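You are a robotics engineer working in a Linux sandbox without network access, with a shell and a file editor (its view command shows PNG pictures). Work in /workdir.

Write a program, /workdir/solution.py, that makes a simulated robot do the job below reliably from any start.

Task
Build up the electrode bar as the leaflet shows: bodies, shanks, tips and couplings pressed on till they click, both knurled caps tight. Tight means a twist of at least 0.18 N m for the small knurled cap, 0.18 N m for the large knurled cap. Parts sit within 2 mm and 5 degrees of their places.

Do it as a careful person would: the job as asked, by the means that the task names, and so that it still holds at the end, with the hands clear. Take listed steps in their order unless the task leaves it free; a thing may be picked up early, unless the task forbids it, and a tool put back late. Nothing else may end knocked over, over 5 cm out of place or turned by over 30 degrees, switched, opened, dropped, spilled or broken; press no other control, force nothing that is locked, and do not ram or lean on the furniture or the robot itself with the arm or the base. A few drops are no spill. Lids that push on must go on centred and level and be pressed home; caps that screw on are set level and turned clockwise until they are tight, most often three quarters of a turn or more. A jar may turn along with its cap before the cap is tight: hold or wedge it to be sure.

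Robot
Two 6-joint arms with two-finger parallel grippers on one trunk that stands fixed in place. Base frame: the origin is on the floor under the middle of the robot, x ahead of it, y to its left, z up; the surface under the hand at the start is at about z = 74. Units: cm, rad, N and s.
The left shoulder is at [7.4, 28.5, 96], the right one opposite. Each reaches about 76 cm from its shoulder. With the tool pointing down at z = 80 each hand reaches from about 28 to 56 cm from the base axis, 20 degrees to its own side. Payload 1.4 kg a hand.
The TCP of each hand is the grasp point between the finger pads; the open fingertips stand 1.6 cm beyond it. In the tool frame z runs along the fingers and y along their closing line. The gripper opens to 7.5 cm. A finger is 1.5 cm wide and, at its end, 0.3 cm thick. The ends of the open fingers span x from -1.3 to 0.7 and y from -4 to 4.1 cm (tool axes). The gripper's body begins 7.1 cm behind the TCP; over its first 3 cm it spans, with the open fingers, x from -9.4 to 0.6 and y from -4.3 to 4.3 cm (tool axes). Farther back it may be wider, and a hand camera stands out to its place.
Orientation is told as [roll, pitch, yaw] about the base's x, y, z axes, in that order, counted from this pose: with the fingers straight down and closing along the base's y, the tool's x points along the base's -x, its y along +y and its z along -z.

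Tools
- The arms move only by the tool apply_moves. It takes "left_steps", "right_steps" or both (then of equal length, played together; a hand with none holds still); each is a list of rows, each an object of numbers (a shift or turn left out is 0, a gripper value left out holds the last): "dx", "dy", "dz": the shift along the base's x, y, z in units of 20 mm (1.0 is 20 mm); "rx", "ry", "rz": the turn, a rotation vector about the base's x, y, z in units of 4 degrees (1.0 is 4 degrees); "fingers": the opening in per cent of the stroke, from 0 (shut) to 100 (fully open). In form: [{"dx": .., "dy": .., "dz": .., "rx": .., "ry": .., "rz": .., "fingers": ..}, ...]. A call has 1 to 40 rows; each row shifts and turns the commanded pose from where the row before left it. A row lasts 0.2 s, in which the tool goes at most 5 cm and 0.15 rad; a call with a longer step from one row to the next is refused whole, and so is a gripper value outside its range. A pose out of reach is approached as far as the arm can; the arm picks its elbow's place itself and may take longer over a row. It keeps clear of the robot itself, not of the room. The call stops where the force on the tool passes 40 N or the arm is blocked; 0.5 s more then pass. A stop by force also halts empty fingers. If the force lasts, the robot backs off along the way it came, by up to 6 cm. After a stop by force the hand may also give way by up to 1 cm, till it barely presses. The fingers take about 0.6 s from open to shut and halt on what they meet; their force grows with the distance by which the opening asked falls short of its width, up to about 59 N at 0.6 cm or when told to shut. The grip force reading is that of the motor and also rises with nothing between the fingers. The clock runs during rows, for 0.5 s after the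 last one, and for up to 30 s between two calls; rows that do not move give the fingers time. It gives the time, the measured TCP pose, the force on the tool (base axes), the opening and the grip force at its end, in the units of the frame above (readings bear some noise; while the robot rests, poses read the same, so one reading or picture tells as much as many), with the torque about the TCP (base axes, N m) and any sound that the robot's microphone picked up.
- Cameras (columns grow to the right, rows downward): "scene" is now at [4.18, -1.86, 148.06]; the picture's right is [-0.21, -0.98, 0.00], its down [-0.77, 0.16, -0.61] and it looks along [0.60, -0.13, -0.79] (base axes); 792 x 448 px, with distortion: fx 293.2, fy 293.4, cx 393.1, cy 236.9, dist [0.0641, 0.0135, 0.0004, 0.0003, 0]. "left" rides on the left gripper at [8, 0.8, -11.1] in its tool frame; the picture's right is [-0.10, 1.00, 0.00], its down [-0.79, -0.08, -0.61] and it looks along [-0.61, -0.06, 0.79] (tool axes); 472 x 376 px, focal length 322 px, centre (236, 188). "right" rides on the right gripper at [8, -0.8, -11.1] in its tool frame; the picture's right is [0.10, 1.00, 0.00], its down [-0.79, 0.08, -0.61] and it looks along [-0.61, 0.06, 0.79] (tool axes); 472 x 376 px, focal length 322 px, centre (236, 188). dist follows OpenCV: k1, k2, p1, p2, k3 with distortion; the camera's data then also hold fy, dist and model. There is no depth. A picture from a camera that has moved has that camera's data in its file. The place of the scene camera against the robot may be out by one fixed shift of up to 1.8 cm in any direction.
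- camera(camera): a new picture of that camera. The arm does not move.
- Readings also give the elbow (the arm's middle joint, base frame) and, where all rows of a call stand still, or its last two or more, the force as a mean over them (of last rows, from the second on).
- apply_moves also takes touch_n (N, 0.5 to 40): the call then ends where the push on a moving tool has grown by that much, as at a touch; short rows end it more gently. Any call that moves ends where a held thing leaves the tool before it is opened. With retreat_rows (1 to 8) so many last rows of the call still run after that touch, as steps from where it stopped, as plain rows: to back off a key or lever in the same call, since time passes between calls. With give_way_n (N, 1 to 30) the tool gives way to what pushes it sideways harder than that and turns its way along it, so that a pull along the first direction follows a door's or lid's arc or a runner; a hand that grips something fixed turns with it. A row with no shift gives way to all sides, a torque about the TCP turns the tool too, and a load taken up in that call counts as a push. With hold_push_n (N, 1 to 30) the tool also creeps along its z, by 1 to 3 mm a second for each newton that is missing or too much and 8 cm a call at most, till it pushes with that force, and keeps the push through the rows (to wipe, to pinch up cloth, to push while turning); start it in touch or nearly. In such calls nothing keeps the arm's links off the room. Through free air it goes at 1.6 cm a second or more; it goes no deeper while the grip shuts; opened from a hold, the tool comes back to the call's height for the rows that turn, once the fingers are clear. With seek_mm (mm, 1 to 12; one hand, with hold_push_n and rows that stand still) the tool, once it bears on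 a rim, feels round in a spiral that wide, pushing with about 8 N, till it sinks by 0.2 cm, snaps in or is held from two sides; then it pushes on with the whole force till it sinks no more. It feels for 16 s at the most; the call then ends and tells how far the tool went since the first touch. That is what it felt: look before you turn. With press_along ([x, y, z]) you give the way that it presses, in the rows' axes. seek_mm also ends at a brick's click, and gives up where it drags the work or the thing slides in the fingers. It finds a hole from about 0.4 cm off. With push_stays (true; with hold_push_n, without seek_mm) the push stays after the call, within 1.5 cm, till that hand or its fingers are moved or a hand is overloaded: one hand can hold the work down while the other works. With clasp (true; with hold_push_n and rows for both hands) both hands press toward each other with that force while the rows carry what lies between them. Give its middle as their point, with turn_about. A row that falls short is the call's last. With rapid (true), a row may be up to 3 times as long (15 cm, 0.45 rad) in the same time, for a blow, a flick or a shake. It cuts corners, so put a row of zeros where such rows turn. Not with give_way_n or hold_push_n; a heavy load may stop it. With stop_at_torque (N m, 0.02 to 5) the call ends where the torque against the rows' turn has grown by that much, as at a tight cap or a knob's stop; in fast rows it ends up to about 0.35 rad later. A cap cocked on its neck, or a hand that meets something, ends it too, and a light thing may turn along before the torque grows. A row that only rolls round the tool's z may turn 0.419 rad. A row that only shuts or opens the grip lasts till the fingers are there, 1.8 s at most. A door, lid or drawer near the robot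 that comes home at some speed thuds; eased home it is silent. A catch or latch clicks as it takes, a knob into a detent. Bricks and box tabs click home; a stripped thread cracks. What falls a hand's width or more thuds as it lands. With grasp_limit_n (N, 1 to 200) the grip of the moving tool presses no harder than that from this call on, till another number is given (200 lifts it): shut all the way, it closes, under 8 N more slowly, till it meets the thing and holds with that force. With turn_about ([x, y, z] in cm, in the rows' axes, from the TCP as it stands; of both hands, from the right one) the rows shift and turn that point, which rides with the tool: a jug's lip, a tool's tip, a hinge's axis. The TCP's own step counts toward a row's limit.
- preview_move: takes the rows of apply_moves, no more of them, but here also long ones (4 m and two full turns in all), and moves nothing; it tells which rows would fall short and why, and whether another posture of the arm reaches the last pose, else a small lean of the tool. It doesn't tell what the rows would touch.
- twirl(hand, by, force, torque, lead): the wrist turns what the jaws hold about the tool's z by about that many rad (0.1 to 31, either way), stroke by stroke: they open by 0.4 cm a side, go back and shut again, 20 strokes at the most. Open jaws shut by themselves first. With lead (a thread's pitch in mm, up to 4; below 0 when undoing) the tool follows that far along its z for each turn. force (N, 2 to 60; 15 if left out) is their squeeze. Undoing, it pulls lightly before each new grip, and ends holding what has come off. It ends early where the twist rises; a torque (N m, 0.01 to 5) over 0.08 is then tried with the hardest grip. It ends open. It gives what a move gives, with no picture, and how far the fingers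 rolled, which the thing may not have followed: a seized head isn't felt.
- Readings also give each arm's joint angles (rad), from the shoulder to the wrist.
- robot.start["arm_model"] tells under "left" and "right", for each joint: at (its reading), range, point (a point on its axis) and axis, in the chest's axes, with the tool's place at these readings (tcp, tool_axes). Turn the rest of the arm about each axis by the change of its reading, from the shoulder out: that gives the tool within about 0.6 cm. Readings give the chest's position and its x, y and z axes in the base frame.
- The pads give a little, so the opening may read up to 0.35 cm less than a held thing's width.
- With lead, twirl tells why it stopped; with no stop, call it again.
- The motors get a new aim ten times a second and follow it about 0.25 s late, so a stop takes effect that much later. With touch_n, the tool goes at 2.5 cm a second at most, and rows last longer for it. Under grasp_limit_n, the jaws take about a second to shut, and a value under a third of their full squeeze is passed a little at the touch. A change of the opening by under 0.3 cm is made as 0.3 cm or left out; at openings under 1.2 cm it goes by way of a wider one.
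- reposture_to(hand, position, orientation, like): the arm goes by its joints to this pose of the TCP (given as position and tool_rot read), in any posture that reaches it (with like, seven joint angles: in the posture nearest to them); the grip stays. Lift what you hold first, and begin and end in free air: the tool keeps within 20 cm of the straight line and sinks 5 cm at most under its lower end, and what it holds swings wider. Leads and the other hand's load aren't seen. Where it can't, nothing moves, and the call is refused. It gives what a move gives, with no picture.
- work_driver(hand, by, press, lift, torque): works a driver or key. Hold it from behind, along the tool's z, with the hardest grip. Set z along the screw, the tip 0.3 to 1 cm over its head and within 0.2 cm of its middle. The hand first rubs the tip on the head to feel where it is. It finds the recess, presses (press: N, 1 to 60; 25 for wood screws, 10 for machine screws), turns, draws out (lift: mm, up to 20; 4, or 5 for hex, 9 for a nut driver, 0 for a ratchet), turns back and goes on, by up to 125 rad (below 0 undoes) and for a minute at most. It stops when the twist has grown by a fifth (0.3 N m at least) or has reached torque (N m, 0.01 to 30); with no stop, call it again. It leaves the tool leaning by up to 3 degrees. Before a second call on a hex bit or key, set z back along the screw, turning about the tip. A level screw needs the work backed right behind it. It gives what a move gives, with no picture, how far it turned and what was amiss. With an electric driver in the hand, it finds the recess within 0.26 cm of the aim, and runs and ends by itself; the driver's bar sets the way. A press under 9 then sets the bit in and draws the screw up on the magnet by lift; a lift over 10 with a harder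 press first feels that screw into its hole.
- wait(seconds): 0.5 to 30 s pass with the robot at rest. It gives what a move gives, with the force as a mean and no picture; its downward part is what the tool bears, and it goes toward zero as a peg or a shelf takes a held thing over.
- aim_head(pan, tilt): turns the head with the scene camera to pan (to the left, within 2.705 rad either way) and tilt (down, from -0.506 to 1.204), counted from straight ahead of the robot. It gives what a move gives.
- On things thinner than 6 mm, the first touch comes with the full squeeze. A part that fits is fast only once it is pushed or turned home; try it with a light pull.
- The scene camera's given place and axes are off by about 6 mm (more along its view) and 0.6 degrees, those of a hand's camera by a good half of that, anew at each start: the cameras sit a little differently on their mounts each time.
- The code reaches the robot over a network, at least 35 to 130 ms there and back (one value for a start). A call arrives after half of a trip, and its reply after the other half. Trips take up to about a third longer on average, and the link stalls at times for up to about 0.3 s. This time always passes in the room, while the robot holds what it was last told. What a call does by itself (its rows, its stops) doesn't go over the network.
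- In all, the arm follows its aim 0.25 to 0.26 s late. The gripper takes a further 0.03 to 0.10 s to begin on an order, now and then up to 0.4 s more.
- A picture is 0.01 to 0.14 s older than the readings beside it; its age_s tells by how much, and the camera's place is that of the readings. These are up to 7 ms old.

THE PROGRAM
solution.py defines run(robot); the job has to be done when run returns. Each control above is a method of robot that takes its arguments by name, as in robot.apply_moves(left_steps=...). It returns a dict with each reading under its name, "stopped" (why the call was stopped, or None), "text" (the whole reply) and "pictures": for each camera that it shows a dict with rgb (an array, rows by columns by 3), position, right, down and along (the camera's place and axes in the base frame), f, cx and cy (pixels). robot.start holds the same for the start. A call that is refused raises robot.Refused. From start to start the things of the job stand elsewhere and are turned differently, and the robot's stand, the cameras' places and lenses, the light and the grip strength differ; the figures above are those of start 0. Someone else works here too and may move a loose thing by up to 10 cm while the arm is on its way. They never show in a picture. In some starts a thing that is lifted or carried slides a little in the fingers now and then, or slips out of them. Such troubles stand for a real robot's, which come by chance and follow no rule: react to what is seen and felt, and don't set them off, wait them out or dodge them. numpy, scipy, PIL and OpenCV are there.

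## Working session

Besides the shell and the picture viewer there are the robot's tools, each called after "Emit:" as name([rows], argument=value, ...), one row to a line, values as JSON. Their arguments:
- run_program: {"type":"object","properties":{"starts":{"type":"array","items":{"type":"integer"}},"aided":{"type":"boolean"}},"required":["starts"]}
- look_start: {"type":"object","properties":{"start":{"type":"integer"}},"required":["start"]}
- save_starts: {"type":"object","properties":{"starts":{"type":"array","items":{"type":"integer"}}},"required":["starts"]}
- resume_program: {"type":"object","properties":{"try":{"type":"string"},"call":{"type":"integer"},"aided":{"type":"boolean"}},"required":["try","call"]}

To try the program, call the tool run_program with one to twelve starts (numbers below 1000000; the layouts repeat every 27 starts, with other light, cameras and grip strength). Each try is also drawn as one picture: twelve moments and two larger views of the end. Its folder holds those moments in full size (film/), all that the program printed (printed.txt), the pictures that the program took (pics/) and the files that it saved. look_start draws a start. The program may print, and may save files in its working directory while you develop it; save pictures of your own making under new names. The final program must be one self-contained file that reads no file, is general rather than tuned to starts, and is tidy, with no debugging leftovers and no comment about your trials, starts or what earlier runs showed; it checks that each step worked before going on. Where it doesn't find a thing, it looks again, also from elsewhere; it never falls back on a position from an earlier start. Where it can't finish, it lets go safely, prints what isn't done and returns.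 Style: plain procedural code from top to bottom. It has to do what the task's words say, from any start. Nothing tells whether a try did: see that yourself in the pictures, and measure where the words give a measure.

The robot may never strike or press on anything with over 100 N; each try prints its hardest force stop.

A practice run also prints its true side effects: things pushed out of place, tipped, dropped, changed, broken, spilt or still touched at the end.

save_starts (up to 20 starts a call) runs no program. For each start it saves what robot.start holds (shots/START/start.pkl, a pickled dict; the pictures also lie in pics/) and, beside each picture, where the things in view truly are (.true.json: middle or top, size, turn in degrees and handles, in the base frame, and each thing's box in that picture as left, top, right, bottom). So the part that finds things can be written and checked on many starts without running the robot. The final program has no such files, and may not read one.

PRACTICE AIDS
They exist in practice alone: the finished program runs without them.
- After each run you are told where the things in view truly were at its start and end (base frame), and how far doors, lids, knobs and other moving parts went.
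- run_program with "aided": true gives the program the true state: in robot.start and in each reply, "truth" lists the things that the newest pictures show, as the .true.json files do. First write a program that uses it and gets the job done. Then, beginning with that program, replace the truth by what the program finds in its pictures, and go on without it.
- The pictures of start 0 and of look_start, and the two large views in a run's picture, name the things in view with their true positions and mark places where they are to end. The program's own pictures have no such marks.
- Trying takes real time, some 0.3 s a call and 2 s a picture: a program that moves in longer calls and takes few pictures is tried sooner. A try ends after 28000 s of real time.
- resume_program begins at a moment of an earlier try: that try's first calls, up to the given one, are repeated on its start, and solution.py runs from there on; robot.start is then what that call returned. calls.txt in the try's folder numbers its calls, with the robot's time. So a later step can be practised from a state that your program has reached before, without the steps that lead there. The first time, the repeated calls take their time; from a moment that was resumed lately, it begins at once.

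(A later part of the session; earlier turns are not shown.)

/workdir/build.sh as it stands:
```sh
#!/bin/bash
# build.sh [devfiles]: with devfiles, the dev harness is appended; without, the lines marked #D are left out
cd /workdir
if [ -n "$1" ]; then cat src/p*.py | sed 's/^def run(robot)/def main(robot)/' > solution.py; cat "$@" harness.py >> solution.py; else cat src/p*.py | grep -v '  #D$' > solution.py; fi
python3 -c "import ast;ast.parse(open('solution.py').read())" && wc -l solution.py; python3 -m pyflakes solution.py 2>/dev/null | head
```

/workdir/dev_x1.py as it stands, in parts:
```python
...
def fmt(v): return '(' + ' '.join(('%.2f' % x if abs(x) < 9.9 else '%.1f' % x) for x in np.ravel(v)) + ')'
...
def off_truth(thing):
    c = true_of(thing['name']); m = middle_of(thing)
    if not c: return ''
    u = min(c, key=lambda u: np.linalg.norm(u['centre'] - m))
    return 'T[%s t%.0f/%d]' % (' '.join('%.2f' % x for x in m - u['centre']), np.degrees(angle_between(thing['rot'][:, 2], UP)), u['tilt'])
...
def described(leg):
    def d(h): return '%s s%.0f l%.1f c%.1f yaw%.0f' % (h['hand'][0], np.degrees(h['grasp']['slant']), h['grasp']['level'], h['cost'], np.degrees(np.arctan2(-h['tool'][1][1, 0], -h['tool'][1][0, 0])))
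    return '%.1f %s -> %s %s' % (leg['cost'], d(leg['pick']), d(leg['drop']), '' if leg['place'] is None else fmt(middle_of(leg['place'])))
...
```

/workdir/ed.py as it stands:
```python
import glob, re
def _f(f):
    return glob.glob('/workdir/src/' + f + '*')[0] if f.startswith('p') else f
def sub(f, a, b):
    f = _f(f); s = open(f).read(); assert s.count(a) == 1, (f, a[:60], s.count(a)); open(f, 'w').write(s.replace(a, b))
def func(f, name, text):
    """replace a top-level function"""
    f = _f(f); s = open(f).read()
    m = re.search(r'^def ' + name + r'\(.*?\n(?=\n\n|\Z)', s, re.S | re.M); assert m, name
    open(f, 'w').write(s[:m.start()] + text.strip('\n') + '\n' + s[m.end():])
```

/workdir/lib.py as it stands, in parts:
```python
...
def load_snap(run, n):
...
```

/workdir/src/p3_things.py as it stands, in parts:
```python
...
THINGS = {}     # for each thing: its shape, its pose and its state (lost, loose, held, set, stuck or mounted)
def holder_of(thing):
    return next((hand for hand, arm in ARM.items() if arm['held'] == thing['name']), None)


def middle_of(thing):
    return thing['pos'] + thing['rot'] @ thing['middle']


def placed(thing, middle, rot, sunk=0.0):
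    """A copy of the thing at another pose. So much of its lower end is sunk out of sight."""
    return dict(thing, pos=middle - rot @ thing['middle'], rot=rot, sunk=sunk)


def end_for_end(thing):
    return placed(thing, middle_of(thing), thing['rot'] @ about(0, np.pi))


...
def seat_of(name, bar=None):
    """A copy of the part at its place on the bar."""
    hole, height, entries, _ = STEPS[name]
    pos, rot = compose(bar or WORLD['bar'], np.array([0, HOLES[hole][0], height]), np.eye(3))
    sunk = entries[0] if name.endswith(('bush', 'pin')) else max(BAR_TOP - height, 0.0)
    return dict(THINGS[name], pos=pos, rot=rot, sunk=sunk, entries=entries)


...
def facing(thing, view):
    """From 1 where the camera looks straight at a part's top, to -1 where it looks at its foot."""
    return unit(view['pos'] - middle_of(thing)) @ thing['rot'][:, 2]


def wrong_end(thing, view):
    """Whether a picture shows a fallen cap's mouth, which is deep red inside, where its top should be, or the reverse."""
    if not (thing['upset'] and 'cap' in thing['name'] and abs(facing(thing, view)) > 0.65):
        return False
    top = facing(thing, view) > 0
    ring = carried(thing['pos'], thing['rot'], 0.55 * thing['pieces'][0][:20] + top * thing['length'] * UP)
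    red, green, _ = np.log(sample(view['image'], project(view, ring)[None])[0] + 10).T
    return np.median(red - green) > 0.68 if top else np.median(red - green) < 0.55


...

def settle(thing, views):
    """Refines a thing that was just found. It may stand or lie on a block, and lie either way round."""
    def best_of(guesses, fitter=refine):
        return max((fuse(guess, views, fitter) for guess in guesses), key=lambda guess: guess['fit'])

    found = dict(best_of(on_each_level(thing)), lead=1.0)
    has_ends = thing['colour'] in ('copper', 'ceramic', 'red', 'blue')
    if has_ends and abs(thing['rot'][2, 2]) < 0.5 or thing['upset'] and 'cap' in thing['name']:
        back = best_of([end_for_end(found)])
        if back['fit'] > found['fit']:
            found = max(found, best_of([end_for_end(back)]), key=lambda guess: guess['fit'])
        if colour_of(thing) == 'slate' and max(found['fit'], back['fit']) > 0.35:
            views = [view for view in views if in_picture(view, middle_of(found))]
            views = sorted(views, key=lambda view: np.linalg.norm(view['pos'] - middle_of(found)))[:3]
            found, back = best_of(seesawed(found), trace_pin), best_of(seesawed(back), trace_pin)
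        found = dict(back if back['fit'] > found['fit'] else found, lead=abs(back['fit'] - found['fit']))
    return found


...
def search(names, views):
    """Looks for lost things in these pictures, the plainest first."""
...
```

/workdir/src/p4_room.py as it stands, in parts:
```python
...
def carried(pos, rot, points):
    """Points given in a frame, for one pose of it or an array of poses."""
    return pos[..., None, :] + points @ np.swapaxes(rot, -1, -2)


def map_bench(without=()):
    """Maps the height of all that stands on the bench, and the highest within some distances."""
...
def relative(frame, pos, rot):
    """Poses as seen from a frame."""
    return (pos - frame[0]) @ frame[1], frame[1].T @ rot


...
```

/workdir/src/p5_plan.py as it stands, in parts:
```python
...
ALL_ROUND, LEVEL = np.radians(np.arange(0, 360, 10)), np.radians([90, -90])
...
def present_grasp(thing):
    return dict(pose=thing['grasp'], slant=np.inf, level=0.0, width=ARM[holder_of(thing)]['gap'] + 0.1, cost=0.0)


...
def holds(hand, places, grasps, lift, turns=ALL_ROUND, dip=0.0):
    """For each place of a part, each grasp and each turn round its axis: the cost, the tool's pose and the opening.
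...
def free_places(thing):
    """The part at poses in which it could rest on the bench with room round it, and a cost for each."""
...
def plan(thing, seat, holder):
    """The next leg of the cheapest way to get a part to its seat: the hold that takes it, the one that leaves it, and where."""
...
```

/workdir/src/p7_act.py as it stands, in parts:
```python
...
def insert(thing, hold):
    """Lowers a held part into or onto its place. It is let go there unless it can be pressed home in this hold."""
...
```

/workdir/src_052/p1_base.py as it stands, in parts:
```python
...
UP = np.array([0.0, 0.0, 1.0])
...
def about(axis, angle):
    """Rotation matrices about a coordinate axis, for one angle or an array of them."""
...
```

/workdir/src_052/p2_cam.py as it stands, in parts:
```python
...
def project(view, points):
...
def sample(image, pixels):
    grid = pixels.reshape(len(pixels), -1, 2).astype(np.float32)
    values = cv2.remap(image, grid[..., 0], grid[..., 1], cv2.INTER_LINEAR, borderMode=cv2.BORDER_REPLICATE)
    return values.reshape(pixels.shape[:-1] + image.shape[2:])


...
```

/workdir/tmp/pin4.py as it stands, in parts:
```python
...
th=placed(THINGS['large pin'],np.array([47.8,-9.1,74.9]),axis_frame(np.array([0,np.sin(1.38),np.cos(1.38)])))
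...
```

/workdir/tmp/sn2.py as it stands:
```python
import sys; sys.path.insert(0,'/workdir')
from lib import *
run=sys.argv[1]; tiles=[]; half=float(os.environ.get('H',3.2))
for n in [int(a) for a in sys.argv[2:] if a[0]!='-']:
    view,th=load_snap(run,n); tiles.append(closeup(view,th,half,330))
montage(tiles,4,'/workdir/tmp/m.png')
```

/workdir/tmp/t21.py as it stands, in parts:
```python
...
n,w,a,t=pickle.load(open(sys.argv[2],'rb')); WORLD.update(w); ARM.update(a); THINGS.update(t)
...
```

```bash
cd /workdir && cat > tmp/tipend.py <<'EOF'
import sys,re,glob; sys.path.insert(0,'/workdir')
from lib import *
rows=[]
for d in sorted(glob.glob('runs/05[1-4]_start*')+glob.glob('runs/04[5-9]_start*')):
    run=d.split('/')[1]; sec=None
    try: lines=open(d+'/out.txt').read().split('\n')
    except: continue
    for l in lines:
        if l.startswith('=='): sec=l
        m=re.match(r'  (examine|take) .*t(\d+)/(\d+)\] #(\d+)',l)
        if m and sec and ('tip' in sec or 'cap' in sec):
            try: view,th=load_snap(run,int(m[4]))
            except Exception as e: continue
            if th['name'] not in sec: continue
            f=facing(th,view)
            top=f>0
            ring=carried(th['pos'],th['rot'],0.55*th['pieces'][0][:20]+top*th['length']*UP)
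            red,green,_=np.log(sample(view['image'],project(view,ring)[None])[0]+10).T
            d_=red-green
            rows.append((th['name'][-3:],run,m[1],int(m[4]),int(m[2]),int(m[3]),f,*np.percentile(d_,[25,50,75,90])))
import pickle; pickle.dump(rows,open('tmp/tipend.pkl','wb'))
for kind in ('tip','cap'):
    R=[r for r in rows if r[0]==kind]
    up=[r for r in R if r[4]<20 and r[5]<20]
    a=np.array([r[6:] for r in up]); print(kind,'upright',len(up)); print(np.round(np.percentile(a,[0,5,50,95,100],axis=0),2))
    for r in R:
        if r not in up: print(r[:6],np.round(r[6:],2))
EOF
timeout 550 python3 tmp/tipend.py
```

```text
bash:  7808 Killed                     timeout 550 python3 tmp/tipend.py
```

```bash
cd /workdir && grep -n "def load_snap" -A22 lib.py; grep -n "def calls_of\|lru\|CACHE" lib.py; free -m; df -h /workdir | tail -1
```

```text
95:def load_snap(run, n):
96-    view, w, a, t, thing, truth = pickle.load(open(f'/workdir/runs/{run}/snap/{n:04d}.pkl', 'rb'))
97-    WORLD.clear(); ARM.clear(); THINGS.clear(); WORLD.update(w, robot=_R); ARM.update(upgraded(a)); THINGS.update(t); _R.truth = truth; _R.n = n
98-    for name, x in THINGS.items(): x.update(SHAPES[name]); x.setdefault('misses', []); x.setdefault('presses', 0); x.setdefault('misfits', 0); x.setdefault('turned', 0.0); x.setdefault('examined', False)
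99-    thing.update(SHAPES[thing['name']])
100-    R = _cache.setdefault(run, None) or records(run); _cache[run] = R
101-    base = int(open(f'/workdir/runs/{run}/base.txt').read()) if os.path.exists(f'/workdir/runs/{run}/base.txt') else 0
102-    i = n - base
103-    while R[i][0] != 'camera': i -= 1
104-    view['raw'] = R[i][2]['pictures'][view['name']]['rgb']; view['image'] = cv2.GaussianBlur(view['raw'].astype(np.float32), (0, 0), 0.6)
105-    return view, thing
106-_cache = {}
107-def with_bar(view, camera, k=2, things=()):
108-    im = cv2.resize(view['raw'], None, fx=k, fy=k, interpolation=cv2.INTER_CUBIC)
109-    for p in (project(camera, BAR_EDGES[0]) + .5) * k - .5: cv2.circle(im, (int(round(p[0])), int(round(p[1]))), 1, (0, 255, 255), -1)
110-    for t in things:
111-        for p in (outline(view, t)[1] + .5) * k - .5: cv2.circle(im, (int(round(p[0])), int(round(p[1]))), 0, (255, 0, 255), 1)
112-    return np.ascontiguousarray(im[::-1, ::-1])
113-def survey_views(run):
114-    R = records(run)
115-    n, w, a, t = pickle.load(open(f'/workdir/runs/{run}/state_survey.pkl', 'rb'))
116-    reset(R[0][2]); WORLD.update(w, robot=_R); THINGS.clear(); THINGS.update(t); WORLD['clicks'] = 0
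117-    upgraded(a)
               total        used        free      shared  buff/cache   available
Mem:            3984         324        3752          13          63        3660
Swap:              0           0           0
/dev/vda        252G   25G   57G  30% /
```

```bash
cd /workdir && sed -i 's/R = _cache.setdefault(run, None) or records(run); _cache\[run\] = R/R = _cache.get(run) or records(run); _cache.clear(); _cache[run] = R/' lib.py && sed -i "s#glob.glob('runs/05\[1-4\]_start\*')+glob.glob('runs/04\[5-9\]_start\*')#glob.glob('runs/05[1-4]_start*')+glob.glob('runs/04[7-9]_start*')#" tmp/tipend.py && time timeout 550 python3 tmp/tipend.py
```

```text
tip upright 277
[[ 0.14 -0.27 -0.25 -0.25 -0.24]
 [ 0.38 -0.18 -0.02  0.17  0.35]
 [ 0.88  0.25  0.35  0.43  0.46]
 [ 0.97  0.39  0.46  0.5   0.54]
 [ 1.    0.44  0.5   0.55  0.61]]
('tip', '047_start62', 'examine', 917, 90, 90) [ 0.31 -0.24 -0.18  0.06  0.17]
('tip', '047_start62', 'take', 921, 91, 90) [-0.04 -0.01  0.19  0.22  0.22]
('tip', '047_start62', 'examine', 936, 90, 90) [-0.08  0.09  0.15  0.2   0.25]
('tip', '047_start62', 'take', 940, 89, 90) [-0.73  0.88  1.04  1.13  1.25]
('tip', '047_start62', 'examine', 958, 90, 90) [-0.37  0.47  0.54  0.64  0.95]
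('tip', '047_start62', 'take', 962, 91, 90) [0.93 0.09 0.12 0.31 0.36]
('tip', '048_start57', 'examine', 1009, 90, 90) [ 0.11 -0.07 -0.03  0.    0.09]
('tip', '048_start57', 'take', 1015, 91, 90) [0.89 0.16 0.28 0.55 0.64]
('tip', '054_start185', 'examine', 870, 0, 180) [0.87 0.08 0.37 0.75 0.85]
('tip', '054_start185', 'take', 874, 0, 180) [0.89 0.42 0.53 0.63 0.9 ]
('tip', '054_start185', 'examine', 1538, 0, 180) [0.86 0.05 0.41 0.74 0.88]
('tip', '054_start185', 'take', 1543, 0, 180) [0.89 0.44 0.75 0.82 0.92]
('tip', '054_start185', 'examine', 2146, 0, 180) [0.86 0.05 0.38 0.75 0.93]
('tip', '054_start185', 'take', 2151, 0, 180) [ 0.51 -0.23 -0.04  0.47  1.14]
('tip', '054_start185', 'examine', 2811, 0, 158) [ 0.87 -0.01  0.48  0.76  0.93]
('tip', '054_start185', 'examine', 2814, 90, 158) [-0.03 -0.23 -0.11 -0.07 -0.06]
('tip', '054_start185', 'examine', 2817, 90, 158) [-0.19 -0.17 -0.07 -0.02  0.05]
('tip', '054_start185', 'examine', 2823, 90, 158) [ 0.28 -0.14 -0.11  0.    0.09]
('tip', '054_start185', 'examine', 2826, 90, 158) [-0.28 -0.17 -0.16 -0.15 -0.15]
('tip', '054_start185', 'examine', 2860, 90, 0) [ 0.5  -0.23  0.13  1.1   1.15]
cap upright 294
[[ 0.17 -0.21 -0.2  -0.2  -0.19]
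 [ 0.42 -0.   -0.    0.    0.  ]
 [ 0.89  0.4   0.41  0.42  0.43]
 [ 0.97  0.47  0.48  0.48  0.49]
 [ 1.    0.54  0.55  0.55  0.55]]
('cap', '047_start59', 'examine', 380, 90, 90) [-0.33  0.45  0.49  0.55  0.64]
('cap', '047_start59', 'take', 386, 90, 90) [-0.18  0.35  0.43  0.48  0.53]
('cap', '047_start59', 'examine', 409, 90, 90) [ 0.22 -0.16 -0.15 -0.14 -0.13]
('cap', '047_start59', 'examine', 412, 90, 90) [-0.21  0.09  0.14  0.29  0.37]
('cap', '047_start59', 'take', 416, 91, 90) [0.85 0.91 0.97 1.16 1.26]
('cap', '047_start59', 'examine', 877, 90, 90) [0.45 0.43 0.68 0.79 0.97]
('cap', '047_start59', 'take', 881, 91, 90) [0.97 0.47 0.64 0.73 0.75]
('cap', '047_start59', 'examine', 1103, 0, 180) [0.95 0.55 0.77 0.8  0.82]
('cap', '047_start59', 'take', 1107, 0, 180) [0.9  0.75 0.92 1.   1.14]
('cap', '049_start100', 'examine', 388, 180, 180) [-0.86  0.87  0.99  1.14  1.23]
('cap', '049_start100', 'take', 392, 178, 180) [-0.12  0.26  0.36  0.39  0.42]
('cap', '049_start100', 'examine', 412, 90, 90) [0.32 0.05 0.06 0.1  0.14]
('cap', '049_start100', 'examine', 415, 90, 90) [-0.31  0.28  0.37  0.52  0.59]
('cap', '049_start100', 'examine', 418, 90, 90) [0.23 0.09 0.19 0.31 0.38]
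('cap', '049_start100', 'take', 423, 91, 90) [0.97 0.21 0.22 0.24 0.26]
real	0m14.789s
user	0m9.095s
sys	0m1.997s
```

```bash
cd /workdir && cat > tmp/tipend2.py <<'EOF'
import sys,re,glob; sys.path.insert(0,'/workdir')
from lib import *
rows=[]
for d in sorted(glob.glob('runs/05[1-4]_start*')+glob.glob('runs/04[7-9]_start*')):
    run=d.split('/')[1]; sec=None
    try: lines=open(d+'/out.txt').read().split('\n')
    except: continue
    k=0
    for l in lines:
        if l.startswith('=='): sec=l; k=0
        m=re.match(r'  (held) .*t(\d+)/(\d+)\] #(\d+)',l)
        if m and sec and ('tip' in sec or 'cap' in sec):
            k+=1
            if k>3 and int(m[2])<20 and int(m[3])<20 or k>12: continue
            try: view,th=load_snap(run,int(m[4]))
            except Exception as e: continue
            if th['name'] not in sec: continue
            f=facing(th,view)
            top=f>0
            ring=carried(th['pos'],th['rot'],0.55*th['pieces'][0][:20]+top*th['length']*UP)
            red,green,_=np.log(sample(view['image'],project(view,ring)[None])[0]+10).T
            d_=red-green
            rows.append((th['name'][-3:],run,m[1],int(m[4]),int(m[2]),int(m[3]),f,*np.percentile(d_,[25,50,75,90])))
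for kind in ('tip','cap'):
    R=[r for r in rows if r[0]==kind]
    up=[r for r in R if r[4]<20 and r[5]<20]
    a=np.array([r[6:] for r in up]); print(kind,'upright',len(up)); print(np.round(np.percentile(a,[0,5,50,95,100],axis=0),2))
    for r in R:
        if r not in up and abs(r[6])>0.5: print(r[:6],np.round(r[6:],2))
EOF
time timeout 550 python3 tmp/tipend2.py; python3 tmp/sn2.py 054_start185 2811 2814 2817 2823 2826 2860
```

```text
tip upright 407
[[ 0.   -0.29 -0.26  0.05  0.1 ]
 [ 0.14 -0.21 -0.08  0.13  0.24]
 [ 0.6   0.06  0.24  0.43  0.46]
 [ 0.89  0.4   0.46  0.5   0.54]
 [ 0.93  0.46  0.54  0.59  0.66]]
('tip', '047_start62', 'held', 945, 90, 90) [-0.81  0.83  1.    1.11  1.17]
('tip', '047_start62', 'held', 948, 90, 90) [-0.81  0.81  0.9   1.05  1.13]
('tip', '047_start62', 'held', 968, 92, 90) [0.96 0.1  0.17 0.34 0.39]
('tip', '048_start57', 'held', 1021, 91, 90) [0.94 0.23 0.45 0.58 0.71]
('tip', '054_start185', 'held', 882, 1, 179) [0.84 0.33 0.71 0.92 1.17]
('tip', '054_start185', 'held', 885, 0, 179) [0.84 0.29 0.84 0.99 1.17]
('tip', '054_start185', 'held', 896, 2, 178) [0.83 0.3  0.84 0.89 1.11]
('tip', '054_start185', 'held', 903, 0, 179) [0.84 0.29 0.84 0.95 1.19]
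('tip', '054_start185', 'held', 911, 1, 179) [0.83 0.26 0.85 0.93 1.17]
('tip', '054_start185', 'held', 918, 1, 179) [0.83 0.28 0.85 0.93 1.14]
('tip', '054_start185', 'held', 928, 1, 179) [0.84 0.31 0.84 0.92 1.14]
('tip', '054_start185', 'held', 939, 1, 179) [0.84 0.28 0.85 0.93 1.16]
('tip', '054_start185', 'held', 950, 0, 179) [0.84 0.3  0.82 0.92 1.14]
('tip', '054_start185', 'held', 961, 0, 180) [0.84 0.31 0.84 0.92 1.15]
('tip', '054_start185', 'held', 972, 0, 179) [0.84 0.29 0.85 0.91 1.14]
cap upright 285
[[ 0.08 -0.   -0.    0.    0.  ]
 [ 0.31  0.17  0.27  0.29  0.29]
 [ 0.82  0.4   0.41  0.42  0.43]
 [ 0.94  0.46  0.48  0.5   0.52]
 [ 0.99  0.51  0.55  0.57  0.63]]
('cap', '047_start59', 'held', 422, 91, 90) [0.91 0.87 0.89 1.07 1.15]
('cap', '047_start59', 'held', 427, 0, 179) [0.9  0.74 0.93 0.99 1.03]
('cap', '047_start59', 'held', 436, 1, 177) [0.89 0.6  0.94 1.02 1.08]
('cap', '047_start59', 'held', 441, 1, 177) [0.89 0.6  0.92 1.02 1.07]
('cap', '047_start59', 'held', 447, 2, 177) [0.89 0.6  0.94 1.   1.05]
('cap', '047_start59', 'held', 453, 2, 177) [0.9  0.59 0.93 1.01 1.04]
('cap', '047_start59', 'held', 460, 1, 177) [0.89 0.62 0.91 1.   1.03]
('cap', '047_start59', 'held', 466, 1, 177) [0.89 0.6  0.92 1.01 1.07]
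('cap', '047_start59', 'held', 472, 2, 177) [0.9  0.6  0.9  0.99 1.03]
('cap', '049_start100', 'held', 429, 91, 90) [0.99 0.28 0.31 0.32 0.34]
real	0m12.806s
user	0m10.567s
sys	0m1.393s
```

View /workdir/tmp/m.png

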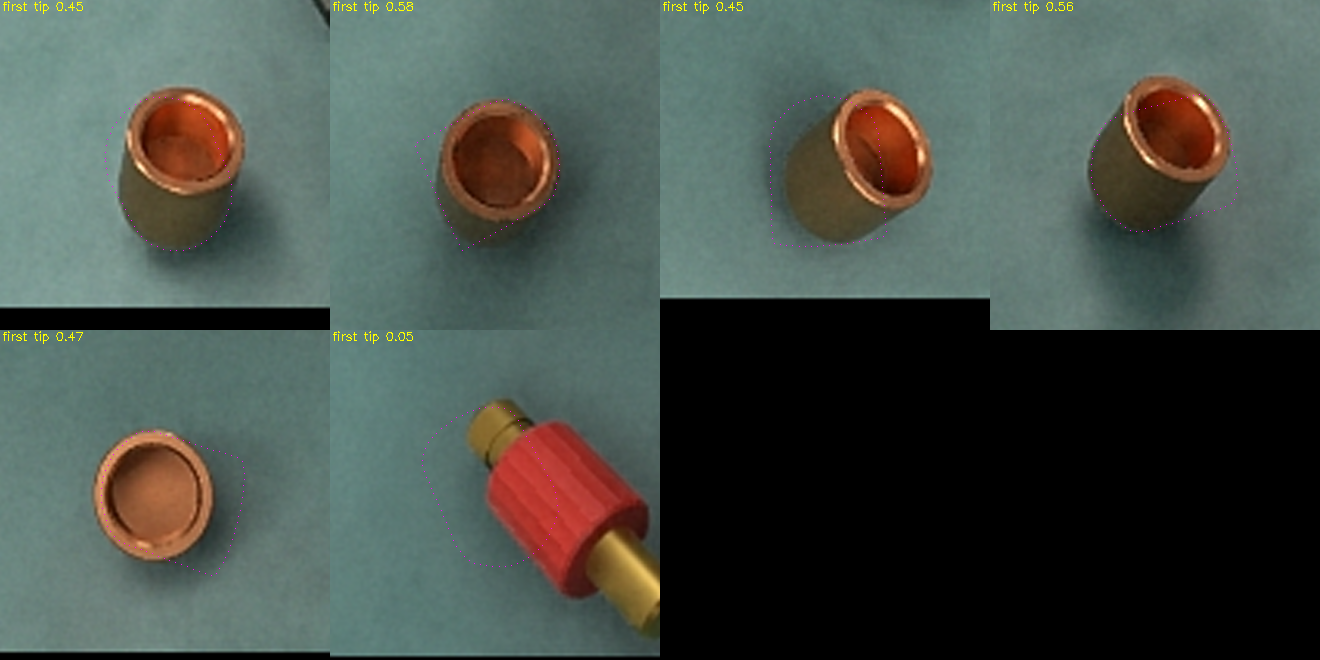

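```bash
cd /workdir && rm -rf src_054 && cp -r src src_054 && cat > tmp/e1.py <<'EOF'
import sys; sys.path.insert(0,'/workdir')
from ed import *
func('p3','wrong_end','''def fallen_cup(thing):
    return thing['upset'] and thing['name'].endswith(('cap', 'tip'))


def wrong_end(thing, view):
    """Whether a fallen cap or tip shows the deep red wall of its mouth where its top should be, or the reverse."""
    end = facing(thing, view)
    if not fallen_cup(thing) or abs(end) < 0.65:
        return False
    ring = carried(thing['pos'], thing['rot'], 0.55 * thing['pieces'][0][:20] + (end > 0) * thing['length'] * UP)
    red, green, _ = np.log(sample(view['image'], project(view, ring)[None])[0] + 10).T
    redness = np.percentile(red - green, 80)
    return redness > 0.7 if end > 0 else redness < 0.55 and (end > -0.96 or 'cap' in thing['name'])
''')
sub('p3','''def settle(thing, views):''','''def overturned(thing):
    """The thing end for end. A tip that stands on its dome may also lean."""
    yaws = ALL_ROUND[::4] if 'tip' in thing['name'] and thing['rot'][2, 2] > 0.8 else ()
    return [end_for_end(thing)] + [placed(thing, middle_of(thing), about(2, yaw) @ about(0, 2.76)) for yaw in yaws]


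def settle(thing, views):''')
sub('p3','''    if has_ends and abs(thing['rot'][2, 2]) < 0.5 or thing['upset'] and 'cap' in thing['name']:
        back = best_of([end_for_end(found)])''','''    if has_ends and abs(thing['rot'][2, 2]) < 0.5 or fallen_cup(thing):
        back = best_of(overturned(found))''')
EOF
python3 tmp/e1.py && ./build.sh dev_x1.py && cat > tmp/t1.py <<'EOF'
import sys,time; sys.path.insert(0,'/workdir')
from lib import *
for run,n in [('054_start185',870),('054_start185',1538),('054_start185',2146),('054_start185',2811),('054_start185',851)]:
    view,th=load_snap(run,n)
    th=dict(th,upset=True); t=time.time()
    f=settle(th,[view]); print(n,'%.2f %.2f'%(f['fit'],f['lead']),off_truth(f),'%.1fs'%(time.time()-t))
    THINGS[th['name']].update(f,state='loose')
    if n in (870,2811):
        t=time.time(); r=plan(THINGS[th['name']],seat_of(th['name']),None); print(described(r),'%.1fs'%(time.time()-t))
for n in (2811,2814,2817,2823,2826):
    view,th=load_snap('054_start185',n)
    THINGS['first tip'].update(state='lost',upset=True,misses=[]); search(['first tip'],[view]); f=THINGS['first tip']; print(n,f['state'],'%.2f'%f['fit'],off_truth(f))
import re,glob
bad=0;N=0
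for d in sorted(glob.glob('runs/054_start*')):
    run=d.split('/')[1]; sec=None
    for l in open(d+'/out.txt'):
        if l.startswith('=='): sec=l
        m=re.match(r'  (examine) .*t(0)/(0)\] #(\d+)',l)
        if m and sec and 'tip' in sec:
            view,th=load_snap(run,int(m[4]))
            f=settle(dict(th,upset=True),[view]); N+=1
            if f['rot'][2,2]<0.9 or f['lead']<0.2: print(run,m[4],f['fit'],f['lead'],off_truth(f))
print(N)
EOF
timeout 550 python3 tmp/t1.py; cat dev_m.py; grep -n "def resume_job" -A32 dev_x1.py
```

```text
2565 solution.py
870 0.97 0.53 T[-0.01 0.24 0.06 t180/180] 0.1s
  bred rate_grips left cost 0.0 reach 0.99 room 1.30 depth 0.75 width 1.9 (44.3 27.6 0.00) (1.14 -0.25 0.90)
  bred rate_grips right cost 0.0 reach 1.68 room 1.30 depth 0.76 width 2.0 (90.4 39.9 0.00) (1.14 -0.29 0.79)
9.5 r s-125 l0.7 c1.1 yaw100 -> r s-125 l0.7 c0.7 yaw-90 (39.0 -9.00 75.0) 7.1s
1538 0.99 0.56 T[-0.03 0.03 0.04 t180/180] 0.1s
2146 0.96 0.47 T[-0.03 0.03 0.04 t180/180] 0.1s
2811 1.00 0.56 T[-0.14 0.12 -0.06 t158/158] 0.1s
9.0 r s-112 l0.7 c1.1 yaw-17 -> r s-112 l0.7 c0.4 yaw90 (39.0 -9.00 75.0) 4.2s
851 1.00 0.38 T[-0.08 0.28 0.05 t0/0] 0.1s
2811 loose 1.00 T[-0.14 0.12 -0.06 t158/158]
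2814 loose 0.94 T[-0.26 0.15 -0.06 t158/158]
2817 loose 1.00 T[-0.17 0.11 -0.06 t158/158]
2823 loose 1.00 T[-0.20 0.04 -0.06 t158/158]
2826 loose 0.95 T[-0.19 -0.16 -0.06 t158/158]
054_start200 844 0.8857134000008857 0.13968240000013965 T[0.02 0.36 0.05 t0/0]
054_start201 847 0.8115933913051595 0.166432746143224 T[-0.15 0.43 0.04 t0/0]
22
def drop_on(name, spot, yaw):
    thing = THINGS[name]
    if thing['state'] == 'lost': find_again(thing)
    examine(thing); leg = plan(thing, seat_of(name), None); pick(thing, leg['pick']); hand = leg['pick']['hand']
    rot, height = thing['rests'][1 + yaw]
    place = placed(thing, np.r_[spot[:2], ground_under(spot) + height + 0.5], rot)
    map_bench(); table = holds(hand, [place], [present_grasp(thing)], 2)
    if np.isinf(table['cost'].min()):
        place = dict(thing, pos=thing['pos'] + np.r_[spot[:2], ground_under(spot) + thing['length'] / 2 + 0.5] - middle_of(thing)); tool = tool_for(place, thing['grasp'], pose(hand))
    else: tool = hold_in(table, 0, 0)['tool']
    travel(hand, *raised(tool, 3)); move(hand, *tool, pause=2); track(thing); back_away(hand, ARM[hand]['gap'] + 1.5); thing.update(state='lost', upset=True)
    find_again(thing); print('FOUND', fmt(middle_of(thing)), off_truth(thing))
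def main(robot):
    if robot.start['time'] < 200:
        load(robot, '/workdir/runs/037_start44/state_survey.pkl'); limit(robot, 330)
        drop_on('small body', THINGS['white holder']['pos'] + [0, 0, 0], 6)
        drop_on('blue coupling', THINGS['black holder']['pos'] + [4, 0, 0], 6)
        drop_on('large pin', WORLD['bar'][0] + [0, -12, 0], 6)
        x_do(['small body', 'blue coupling'])
        t = THINGS['large pin']; examine(t); print(described(plan(t, seat_of('large pin'), None)))
    else:
        load(robot, '/workdir/runs/037_start44/state_small_cap_set.pkl'); limit(robot, 400)
        old = back_away
        def once(*a):
            if THINGS['small cap']['state'] == 'stuck': globals()['CAP_TURNS'] = 2.4
            old(*a)
        globals().update(CAP_TURNS=4, back_away=once)
        x_do(['small cap'])
74:def resume_job(robot, jobs):
75-    """jobs: (run, state tag or snap number, parts, call limit); the one whose time fits is run"""
76-    def when(run, tag):
77-        n = tag if isinstance(tag, int) else int([l for l in open(f'/workdir/runs/{run}/saved.txt') if l.rsplit(' ', 1)[0] == tag][-1].split()[-1])
78-        return float([l for l in open(f'/workdir/runs/{run}/calls.txt') if l.split()[0] == str(n)][0].split()[1])
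79-    run, tag, names, calls = min(jobs, key=lambda j: abs(when(*j[:2]) - robot.start['time']))
80-    print('resuming', run, tag)
81-    load_at(robot, run, tag) if isinstance(tag, int) else load(robot, f"/workdir/runs/{run}/state_{tag.replace(' ', '_')}.pkl")
82-    limit(robot, calls); x_do(names)
```

```bash
cd /workdir && for s in 185 212; do echo "--- $s"; awk '/== large pin/{f=1} /== small cap/{f=0} f{print}' runs/054_start$s/out.txt | grep -v peck | cut -c1-200 | head -42; done
```

```text
--- 185
== large pin t 472.6
  examine (47.8 -8.76 74.9) fit 0.75 seen 1.00 lead 0.17 T[0.05 0.34 0.01 t79/79] #289
  examine (47.8 -8.90 74.9) fit 0.80 seen 1.00 lead 0.19 T[0.03 0.20 0.04 t80/79] #292
  bred rate_grips left cost 1.5 reach 1.16 room 0.40 depth 0.53 width 1.7 (-78.6 13.8 25.5) (2.42 -0.06 0.53)
  bred rate_grips right cost 0.7 reach 2.16 room 0.35 depth 0.51 width 1.7 (104.1 35.0 -14.7) (2.80 -0.18 0.51)
  plan 20.3 r snan l2.8 c0.7 yaw114 -> l s0 l4.0 c2.3 yaw-140 
  take 0.46 0.83 (-0.15 -0.05 -0.01) T[-0.11 0.15 0.03 t79/79] #296
  #299 over err (-0.10 -0.03 0.34) 0.2deg gap 2.5
  #300 down err (-0.22 -0.08 0.12) 0.6deg gap 2.5
  #301 shut 1.68 err (-0.14 -0.04 0.08) 0.2deg gap 0.86
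  held 0.63 (0.01 -0.01 -0.08) 0.2deg T[-0.25 0.28 0.09 t80/76] #303 
  plan inf l s0 l4.0 cinf yaw-163 -> l s0 l4.0 c2.3 yaw-140 
  TROUBLE there is no way to bring the large pin to its place 303
  held 0.71 (0.21 -0.01 -0.13) -0.5deg T[-0.10 0.08 0.08 t80/76] #305 
  held 0.76 (0.05 0.01 -0.07) -1.2deg T[-0.16 0.09 -0.01 t103/99] #308 
  #310 down err (-0.10 -0.02 -0.02) 0.3deg gap 0.86
  examine (38.9 -9.02 74.8) fit 0.34 seen 1.00 lead 0.07 T[-0.19 -0.52 -0.04 t104/103] #317
  examine (43.8 26.6 75.6) fit 0.22 seen 0.79 lead 0.06 T[4.72 35.08 0.80 t77/103] #328
  examine (39.0 -8.44 74.8) fit 0.91 seen 1.00 lead 0.39 T[-0.07 0.06 -0.05 t103/103] #367
  bred rate_grips left cost 0.3 reach 1.08 room 1.30 depth 0.52 width 1.7 (-7.30 11.3 -2.82) (2.41 -0.07 0.52)
  bred rate_grips right cost 0.1 reach 2.58 room 0.86 depth 0.54 width 1.7 (-8.03 -3.15 0.70) (2.74 -0.19 0.54)
  plan 19.6 r snan l2.7 c0.1 yaw-8 -> l s0 l4.0 c2.3 yaw-140 
  take 0.84 0.84 (0.01 0.04 -0.07) T[-0.06 0.09 -0.12 t103/103] #371
  #374 over err (-0.12 0.02 0.33) 0.1deg gap 2.5
  #375 down err (-0.09 0.03 -0.03) 0.2deg gap 2.5
  #376 shut 1.69 err (-0.12 0.01 -0.03) 0.2deg gap 1.54
  held 0.88 (-0.05 0.00 0.01) 0.2deg T[-0.09 0.05 -0.02 t103/103] #378 
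  plan inf l s0 l4.0 cinf yaw82 -> l s0 l4.0 c2.3 yaw-140 
  TROUBLE there is no way to bring the large pin to its place 378
  held 0.88 (-0.01 0.00 0.04) 0.2deg T[-0.08 0.11 -0.08 t104/103] #380 
  held 0.86 (-0.00 0.01 -0.02) -0.6deg T[-0.09 0.00 -0.08 t103/104] #383 
  #385 down err (-0.25 -0.24 -0.18) 0.8deg gap 1.54
  examine (38.8 -9.19 74.8) fit 0.88 seen 1.00 lead 0.39 T[-0.14 0.01 -0.04 t103/103] #392
  plan 8.0 l s-55 l3.0 c4.2 yaw-60 -> l s-55 l3.0 c3.8 yaw-140 
  take 0.76 0.75 (0.01 0.04 -0.03) T[-0.12 0.05 -0.07 t104/103] #397
  #400 shut 0.98 err (-0.14 -0.04 0.09) 0.1deg gap 0.86
  held 0.48 (-0.15 0.03 -0.07) 1.9deg T[-0.18 0.07 0.10 t102/102] #402 
  plan 0.9 l sinf l0.0 c0.7 yaw-60 -> l sinf l0.0 c0.9 yaw-140 
  seat (-0.02 -0.01 0.04) (0.34 -0.13)
  held 0.45 (-0.03 0.02 0.03) 1.2deg T[-0.00 0.21 0.03 t1/2] #406 
  in (0.05 -0.00 0.06) F (-1.90 1.80 2.70)
  left T[-0.03 0.20 -0.05 t0/0]
--- 212
== large pin t 500.2
  examine (48.0 -8.87 74.9) fit 0.73 seen 1.00 lead 0.09 T[0.17 0.23 0.03 t78/79] #280
  examine (48.0 -8.81 74.9) fit 0.68 seen 1.00 lead 0.07 T[0.21 0.29 -0.03 t81/79] #283
  examine (48.1 -8.77 74.9) fit 0.70 seen 1.00 lead 0.10 T[0.26 0.33 0.03 t81/79] #286
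  bred rate_grips left cost 1.3 reach 1.06 room 0.38 depth 0.53 width 1.7 (-76.2 14.1 22.9) (2.35 -0.12 0.53)
  bred rate_grips right cost 1.1 reach 2.40 room 0.18 depth 0.60 width 1.7 (106.2 36.0 -11.3) (2.77 -0.15 0.60)
  plan 20.4 r snan l2.8 c1.1 yaw114 -> l s0 l4.0 c2.3 yaw-140 
  take 0.44 0.80 (-0.01 -0.09 -0.10) T[0.25 0.25 -0.07 t81/79] #290
  #293 over err (-0.08 -0.07 0.31) 0.3deg gap 2.51
  #294 down err (-0.21 -0.16 -0.03) 0.7deg gap 2.51
  #295 shut 1.66 err (-0.30 -0.20 -0.10) 1.0deg gap 1.54
  held 0.64 (-0.07 0.01 -0.02) 0.3deg T[0.17 0.38 -0.07 t81/79] #297 
  plan inf l s0 l4.0 cinf yaw-162 -> l s0 l4.0 c2.3 yaw-140 
  TROUBLE there is no way to bring the large pin to its place 297
  held 0.80 (0.16 0.00 -0.12) -0.9deg T[0.15 0.16 -0.04 t80/79] #299 
  held 0.89 (-0.00 -0.01 -0.04) -0.4deg T[-0.01 0.24 -0.05 t103/104] #302 
  #304 down err (-0.08 -0.09 -0.02) 0.2deg gap 1.54
  examine (39.1 -8.97 74.8) fit 0.72 seen 1.00 lead 0.42 T[0.12 0.33 -0.04 t104/104] #311
  bred rate_grips left cost 0.1 reach 1.04 room 1.30 depth 0.55 width 1.7 (209.2 -7.89 -0.08) (2.60 -0.36 0.55)
  bred rate_grips right cost 0.1 reach 2.10 room 0.62 depth 0.55 width 1.7 (29.0 -7.37 0.53) (2.66 -0.26 0.55)
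  plan 19.4 r snan l2.7 c0.1 yaw29 -> l s0 l4.0 c2.3 yaw-140 
  take 0.82 0.78 (-0.06 -0.06 -0.12) T[0.07 0.27 -0.16 t104/104] #315
  #317 over err (-0.09 -0.09 0.48) 0.1deg gap 2.51
  #318 down err (0.04 -0.02 -0.13) 0.2deg gap 2.51
  #319 shut 1.69 err (0.02 -0.03 -0.13) 0.2deg gap 1.54
  held 0.84 (-0.09 0.01 0.13) -0.4deg T[0.07 0.39 -0.24 t103/103] #321 
  plan inf l s0 l4.0 cinf yaw118 -> l s0 l4.0 c2.3 yaw-140 
  TROUBLE there is no way to bring the large pin to its place 321
  held 0.82 (-0.05 0.00 0.10) -0.1deg T[0.08 0.36 -0.33 t103/103] #323 
  held 0.86 (0.01 0.00 -0.05) -0.7deg T[0.05 0.52 -0.31 t103/104] #326 
  #328 down err (0.02 -0.00 -0.29) 0.1deg gap 1.54
  examine (39.0 -8.97 74.8) fit 0.88 seen 1.00 lead 0.45 T[0.14 0.43 -0.04 t103/104] #335
  plan 8.0 l s-55 l3.0 c4.2 yaw-60 -> l s-55 l3.0 c3.8 yaw-140 
  take 0.81 0.80 (0.17 -0.05 0.18) T[0.31 0.38 0.14 t103/104] #340
  #343 shut 0.98 err (0.08 -0.06 -0.00) 0.3deg gap 0.0
  TROUBLE the fingers didn't close on the large pin 346
  examine (44.6 -11.3 74.8) fit 0.78 seen 1.00 lead 0.24 T[0.06 0.32 -0.04 t103/104] #353
  examine (44.6 -11.2 74.8) fit 0.75 seen 1.00 lead 0.14 T[0.10 0.36 -0.04 t103/104] #356
  plan 8.0 l s-55 l3.0 c4.2 yaw-40 -> l s-55 l3.0 c3.8 yaw-140 
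  take 0.73 0.69 (0.17 -0.01 0.13) T[0.26 0.35 0.09 t103/104] #360
  #363 shut 0.98 err (0.08 -0.14 0.03) 0.3deg gap 0.86
  held 0.31 (-0.06 -0.01 -0.01) 0.9deg T[0.29 0.20 0.22 t103/104] #365 
```

```bash
cd /workdir && awk '/== small cap/{f=1} /== large cap/{f=0} f{print}' runs/054_start207/out.txt | grep -v "stroke\|twist" | cut -c1-200 | head -60
```

```text
== small cap t 509.4
  examine (60.1 -3.21 75.4) fit 0.94 seen 1.00 lead 1.00 T[-0.02 -0.21 0.02 t0/0] #313
  plan 1.0 r s40 l2.0 c0.5 yaw58 -> r s40 l2.0 c0.5 yaw-0 
  take 1.00 0.99 (0.06 -0.11 -0.02) T[0.04 -0.32 -0.01 t0/0] #317
  #321 shut 2.54 err (0.06 0.03 0.09) 0.3deg gap 2.52
  held 0.87 (0.03 0.02 -0.05) 0.5deg T[0.14 -0.27 0.05 t1/0] #323 
  plan 0.5 r sinf l0.0 c0.5 yaw48 -> r sinf l0.0 c0.5 yaw60 
  seat (0.07 0.02 0.15) (0.34 0.16)
  held 0.96 (0.05 -0.01 -0.11) -0.1deg T[0.10 -0.21 0.18 t0/1] #326 
  peck 3.9 (0.07 0.02) from (0.01 0.02 4.49) to (0.09 0.06 3.06) F (0.30 -0.40 0.20)
  peck 1.6 (0.07 0.02) from (0.09 0.02 2.17) to (0.60 0.45 1.72) F (1.40 0.00 3.80)
  held 0.94 (-0.00 0.00 0.01) 0.3deg T[0.15 -0.25 0.17 t1/2] #336 
  peck 1.6 (0.07 0.02) from (-0.01 -0.03 2.16) to (0.08 0.02 0.83) F (-0.10 0.60 -0.50)
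  in (0.11 0.05 0.24) F (1.20 0.00 2.10)
  left T[-0.09 -0.32 -0.31 t0/0]
  over (0.54 0.52 0.82 0.65 0.45 0.40 0.34 0.23) 1.00 (0.03 0.01 -0.01) T[-0.09 -0.32 -0.31 t0/0] #345
  turning left 10.0 2.0 1.4039503443744497 119.99999999999999
  over (0.48 0.38 0.33 0.32 0.23 0.16 0.18 0.16) 1.00 (0.03 0.03 0.03) T[-0.09 -0.32 -0.31 t0/0] #350
  TROUBLE the small cap isn't between the fingers 350
  over (0.46 0.38 0.39 0.33 0.20 0.16 0.12 0.12) 1.00 (0.03 0.03 0.02) T[-0.09 -0.32 -0.31 t0/0] #351
  over (0.56 0.41 0.35 0.38 0.21 0.20 0.20 0.17) 1.00 (0.07 0.04 -0.01) T[-0.09 -0.32 -0.31 t0/0] #355
  over (0.46 0.41 0.35 0.37 0.37 0.26 0.24 0.28) 0.94 (0.00 -0.01 0.01) T[-0.09 -0.32 -0.31 t0/0] #358
  over (0.38 0.39 0.25 0.37 0.45 0.40 0.32 0.27) 1.00 (0.05 -0.02 -0.00) T[-0.09 -0.32 -0.31 t0/0] #361
  TROUBLE the small cap isn't down in its place 361
  over (0.36 0.38 0.25 0.35 0.44 0.41 0.31 0.26) 1.00 (0.05 -0.02 -0.00) T[-0.09 -0.32 -0.31 t0/0] #362
  over (0.38 0.36 0.29 0.37 0.40 0.32 0.28 0.27) 0.95 (-0.01 0.04 -0.02) T[-0.09 -0.32 -0.31 t0/0] #365
  over (0.76 0.34 0.31 0.25 0.26 0.24 0.18 0.16) 1.00 (0.05 0.03 -0.01) T[-0.09 -0.32 -0.31 t0/0] #368
  over (0.76 0.52 0.37 0.33 0.33 0.26 0.20 0.18) 1.00 (0.08 -0.00 -0.00) T[-0.09 -0.32 -0.31 t0/0] #369
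  turning left 10.0 2.0 2.198864618479887 90.0
  over (0.46 0.44 0.42 0.30 0.24 0.17 0.17 0.19) 1.00 (-0.00 0.02 0.00) T[-0.09 -0.32 -0.31 t0/0] #373
  TROUBLE the small cap isn't between the fingers 373
  over (0.46 0.44 0.34 0.31 0.24 0.20 0.16 0.19) 1.00 (0.00 0.02 0.00) T[-0.09 -0.32 -0.31 t0/0] #374
  over (0.57 0.47 0.40 0.40 0.30 0.33 0.33 0.33) 0.93 (0.03 0.01 -0.00) T[-0.09 -0.32 -0.31 t0/0] #378
  over (0.82 0.58 0.39 0.37 0.29 0.23 0.25 0.18) 1.00 (0.10 0.03 -0.01) T[-0.09 -0.32 -0.31 t0/0] #381
  turning left 0.0 2.0 2.7885432325705026 59.99999999999999
  over (0.55 0.32 0.38 0.34 0.31 0.29 0.32 0.37) 1.00 (0.03 0.04 -0.03) T[-0.09 -0.32 -0.31 t0/0] #385
  #390 shut 2.54 err (0.00 -0.04 -0.22) 0.2deg gap 2.44
   !! #537 t=871.8 apply_moves {'stop_at_torque': 0.3} ['stopped in row 5 (left hand): the torque grew by the amount asked; the commanded pose is now the measured one']
  left T[0.11 -0.12 0.39 t0/0]
```

```bash
cd /workdir && python3 tmp/sn2.py 054_start207 345 350 355 358 361 368 373 385 && cat > tmp/t2.py <<'EOF'
import sys,time; sys.path.insert(0,'/workdir')
from lib import *
for run,n in [('054_start185',303),('054_start185',378),('054_start212',321)]:
    view,f=load_snap(run,n); th=THINGS['large pin']; hand=holder_of(th)
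    th['grasp']=relative(view['tools'][hand],f['pos'],f['rot'])
    map_bench([th['name']])
    g=present_grasp(th); print(fmt(g['pose'][0]),fmt(g['pose'][1][:,2]),g['width'])
    places,costs=free_places(th)
    for turns in (LEVEL,ALL_ROUND):
        c=holds(hand,places,[g],2,turns)['cost'][:,0]
        print(len(turns),np.isfinite(c.min(1)).sum(),len(places),c.min(), np.isfinite(c).sum(0))
EOF
python3 tmp/t2.py
```

```text
(2.46 -0.00 -0.03) (-0.91 -0.00 0.42) 0.96
2 161 1491 0.9914322191200677 [  0 161]
36 289 1491 0.9914322191200677 [  0   0   0   0   0   0   0   0   0   0   0   0   0   0   0   0   0   0   0   0   0   0   0   0   0 180 166 161 162 179   0   0   0   0   0   0]
(2.36 0.01 0.53) (-0.98 -0.00 0.18) 1.6400000000000001
2 130 1512 1.0328315006653357 [  0 130]
36 238 1512 1.0328315006653357 [  0   0   0   0   0   0   0   0   0   0   0   0   0   0   0   0   0   0   0   0   0   0   0   0   0 135 128 130 130 129   0   0   0   0   0   0]
(2.35 0.00 0.78) (-0.99 0.00 0.10) 1.6400000000000001
2 118 1554 1.027118872067897 [  0 118]
36 225 1554 1.027118872067897 [  0   0   0   0   0   0   0   0   0   0   0   0   0   0   0   0   0   0   0   0   0   0   0   0   0 118 119 118 120 114   0   0   0   0   0   0]
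```

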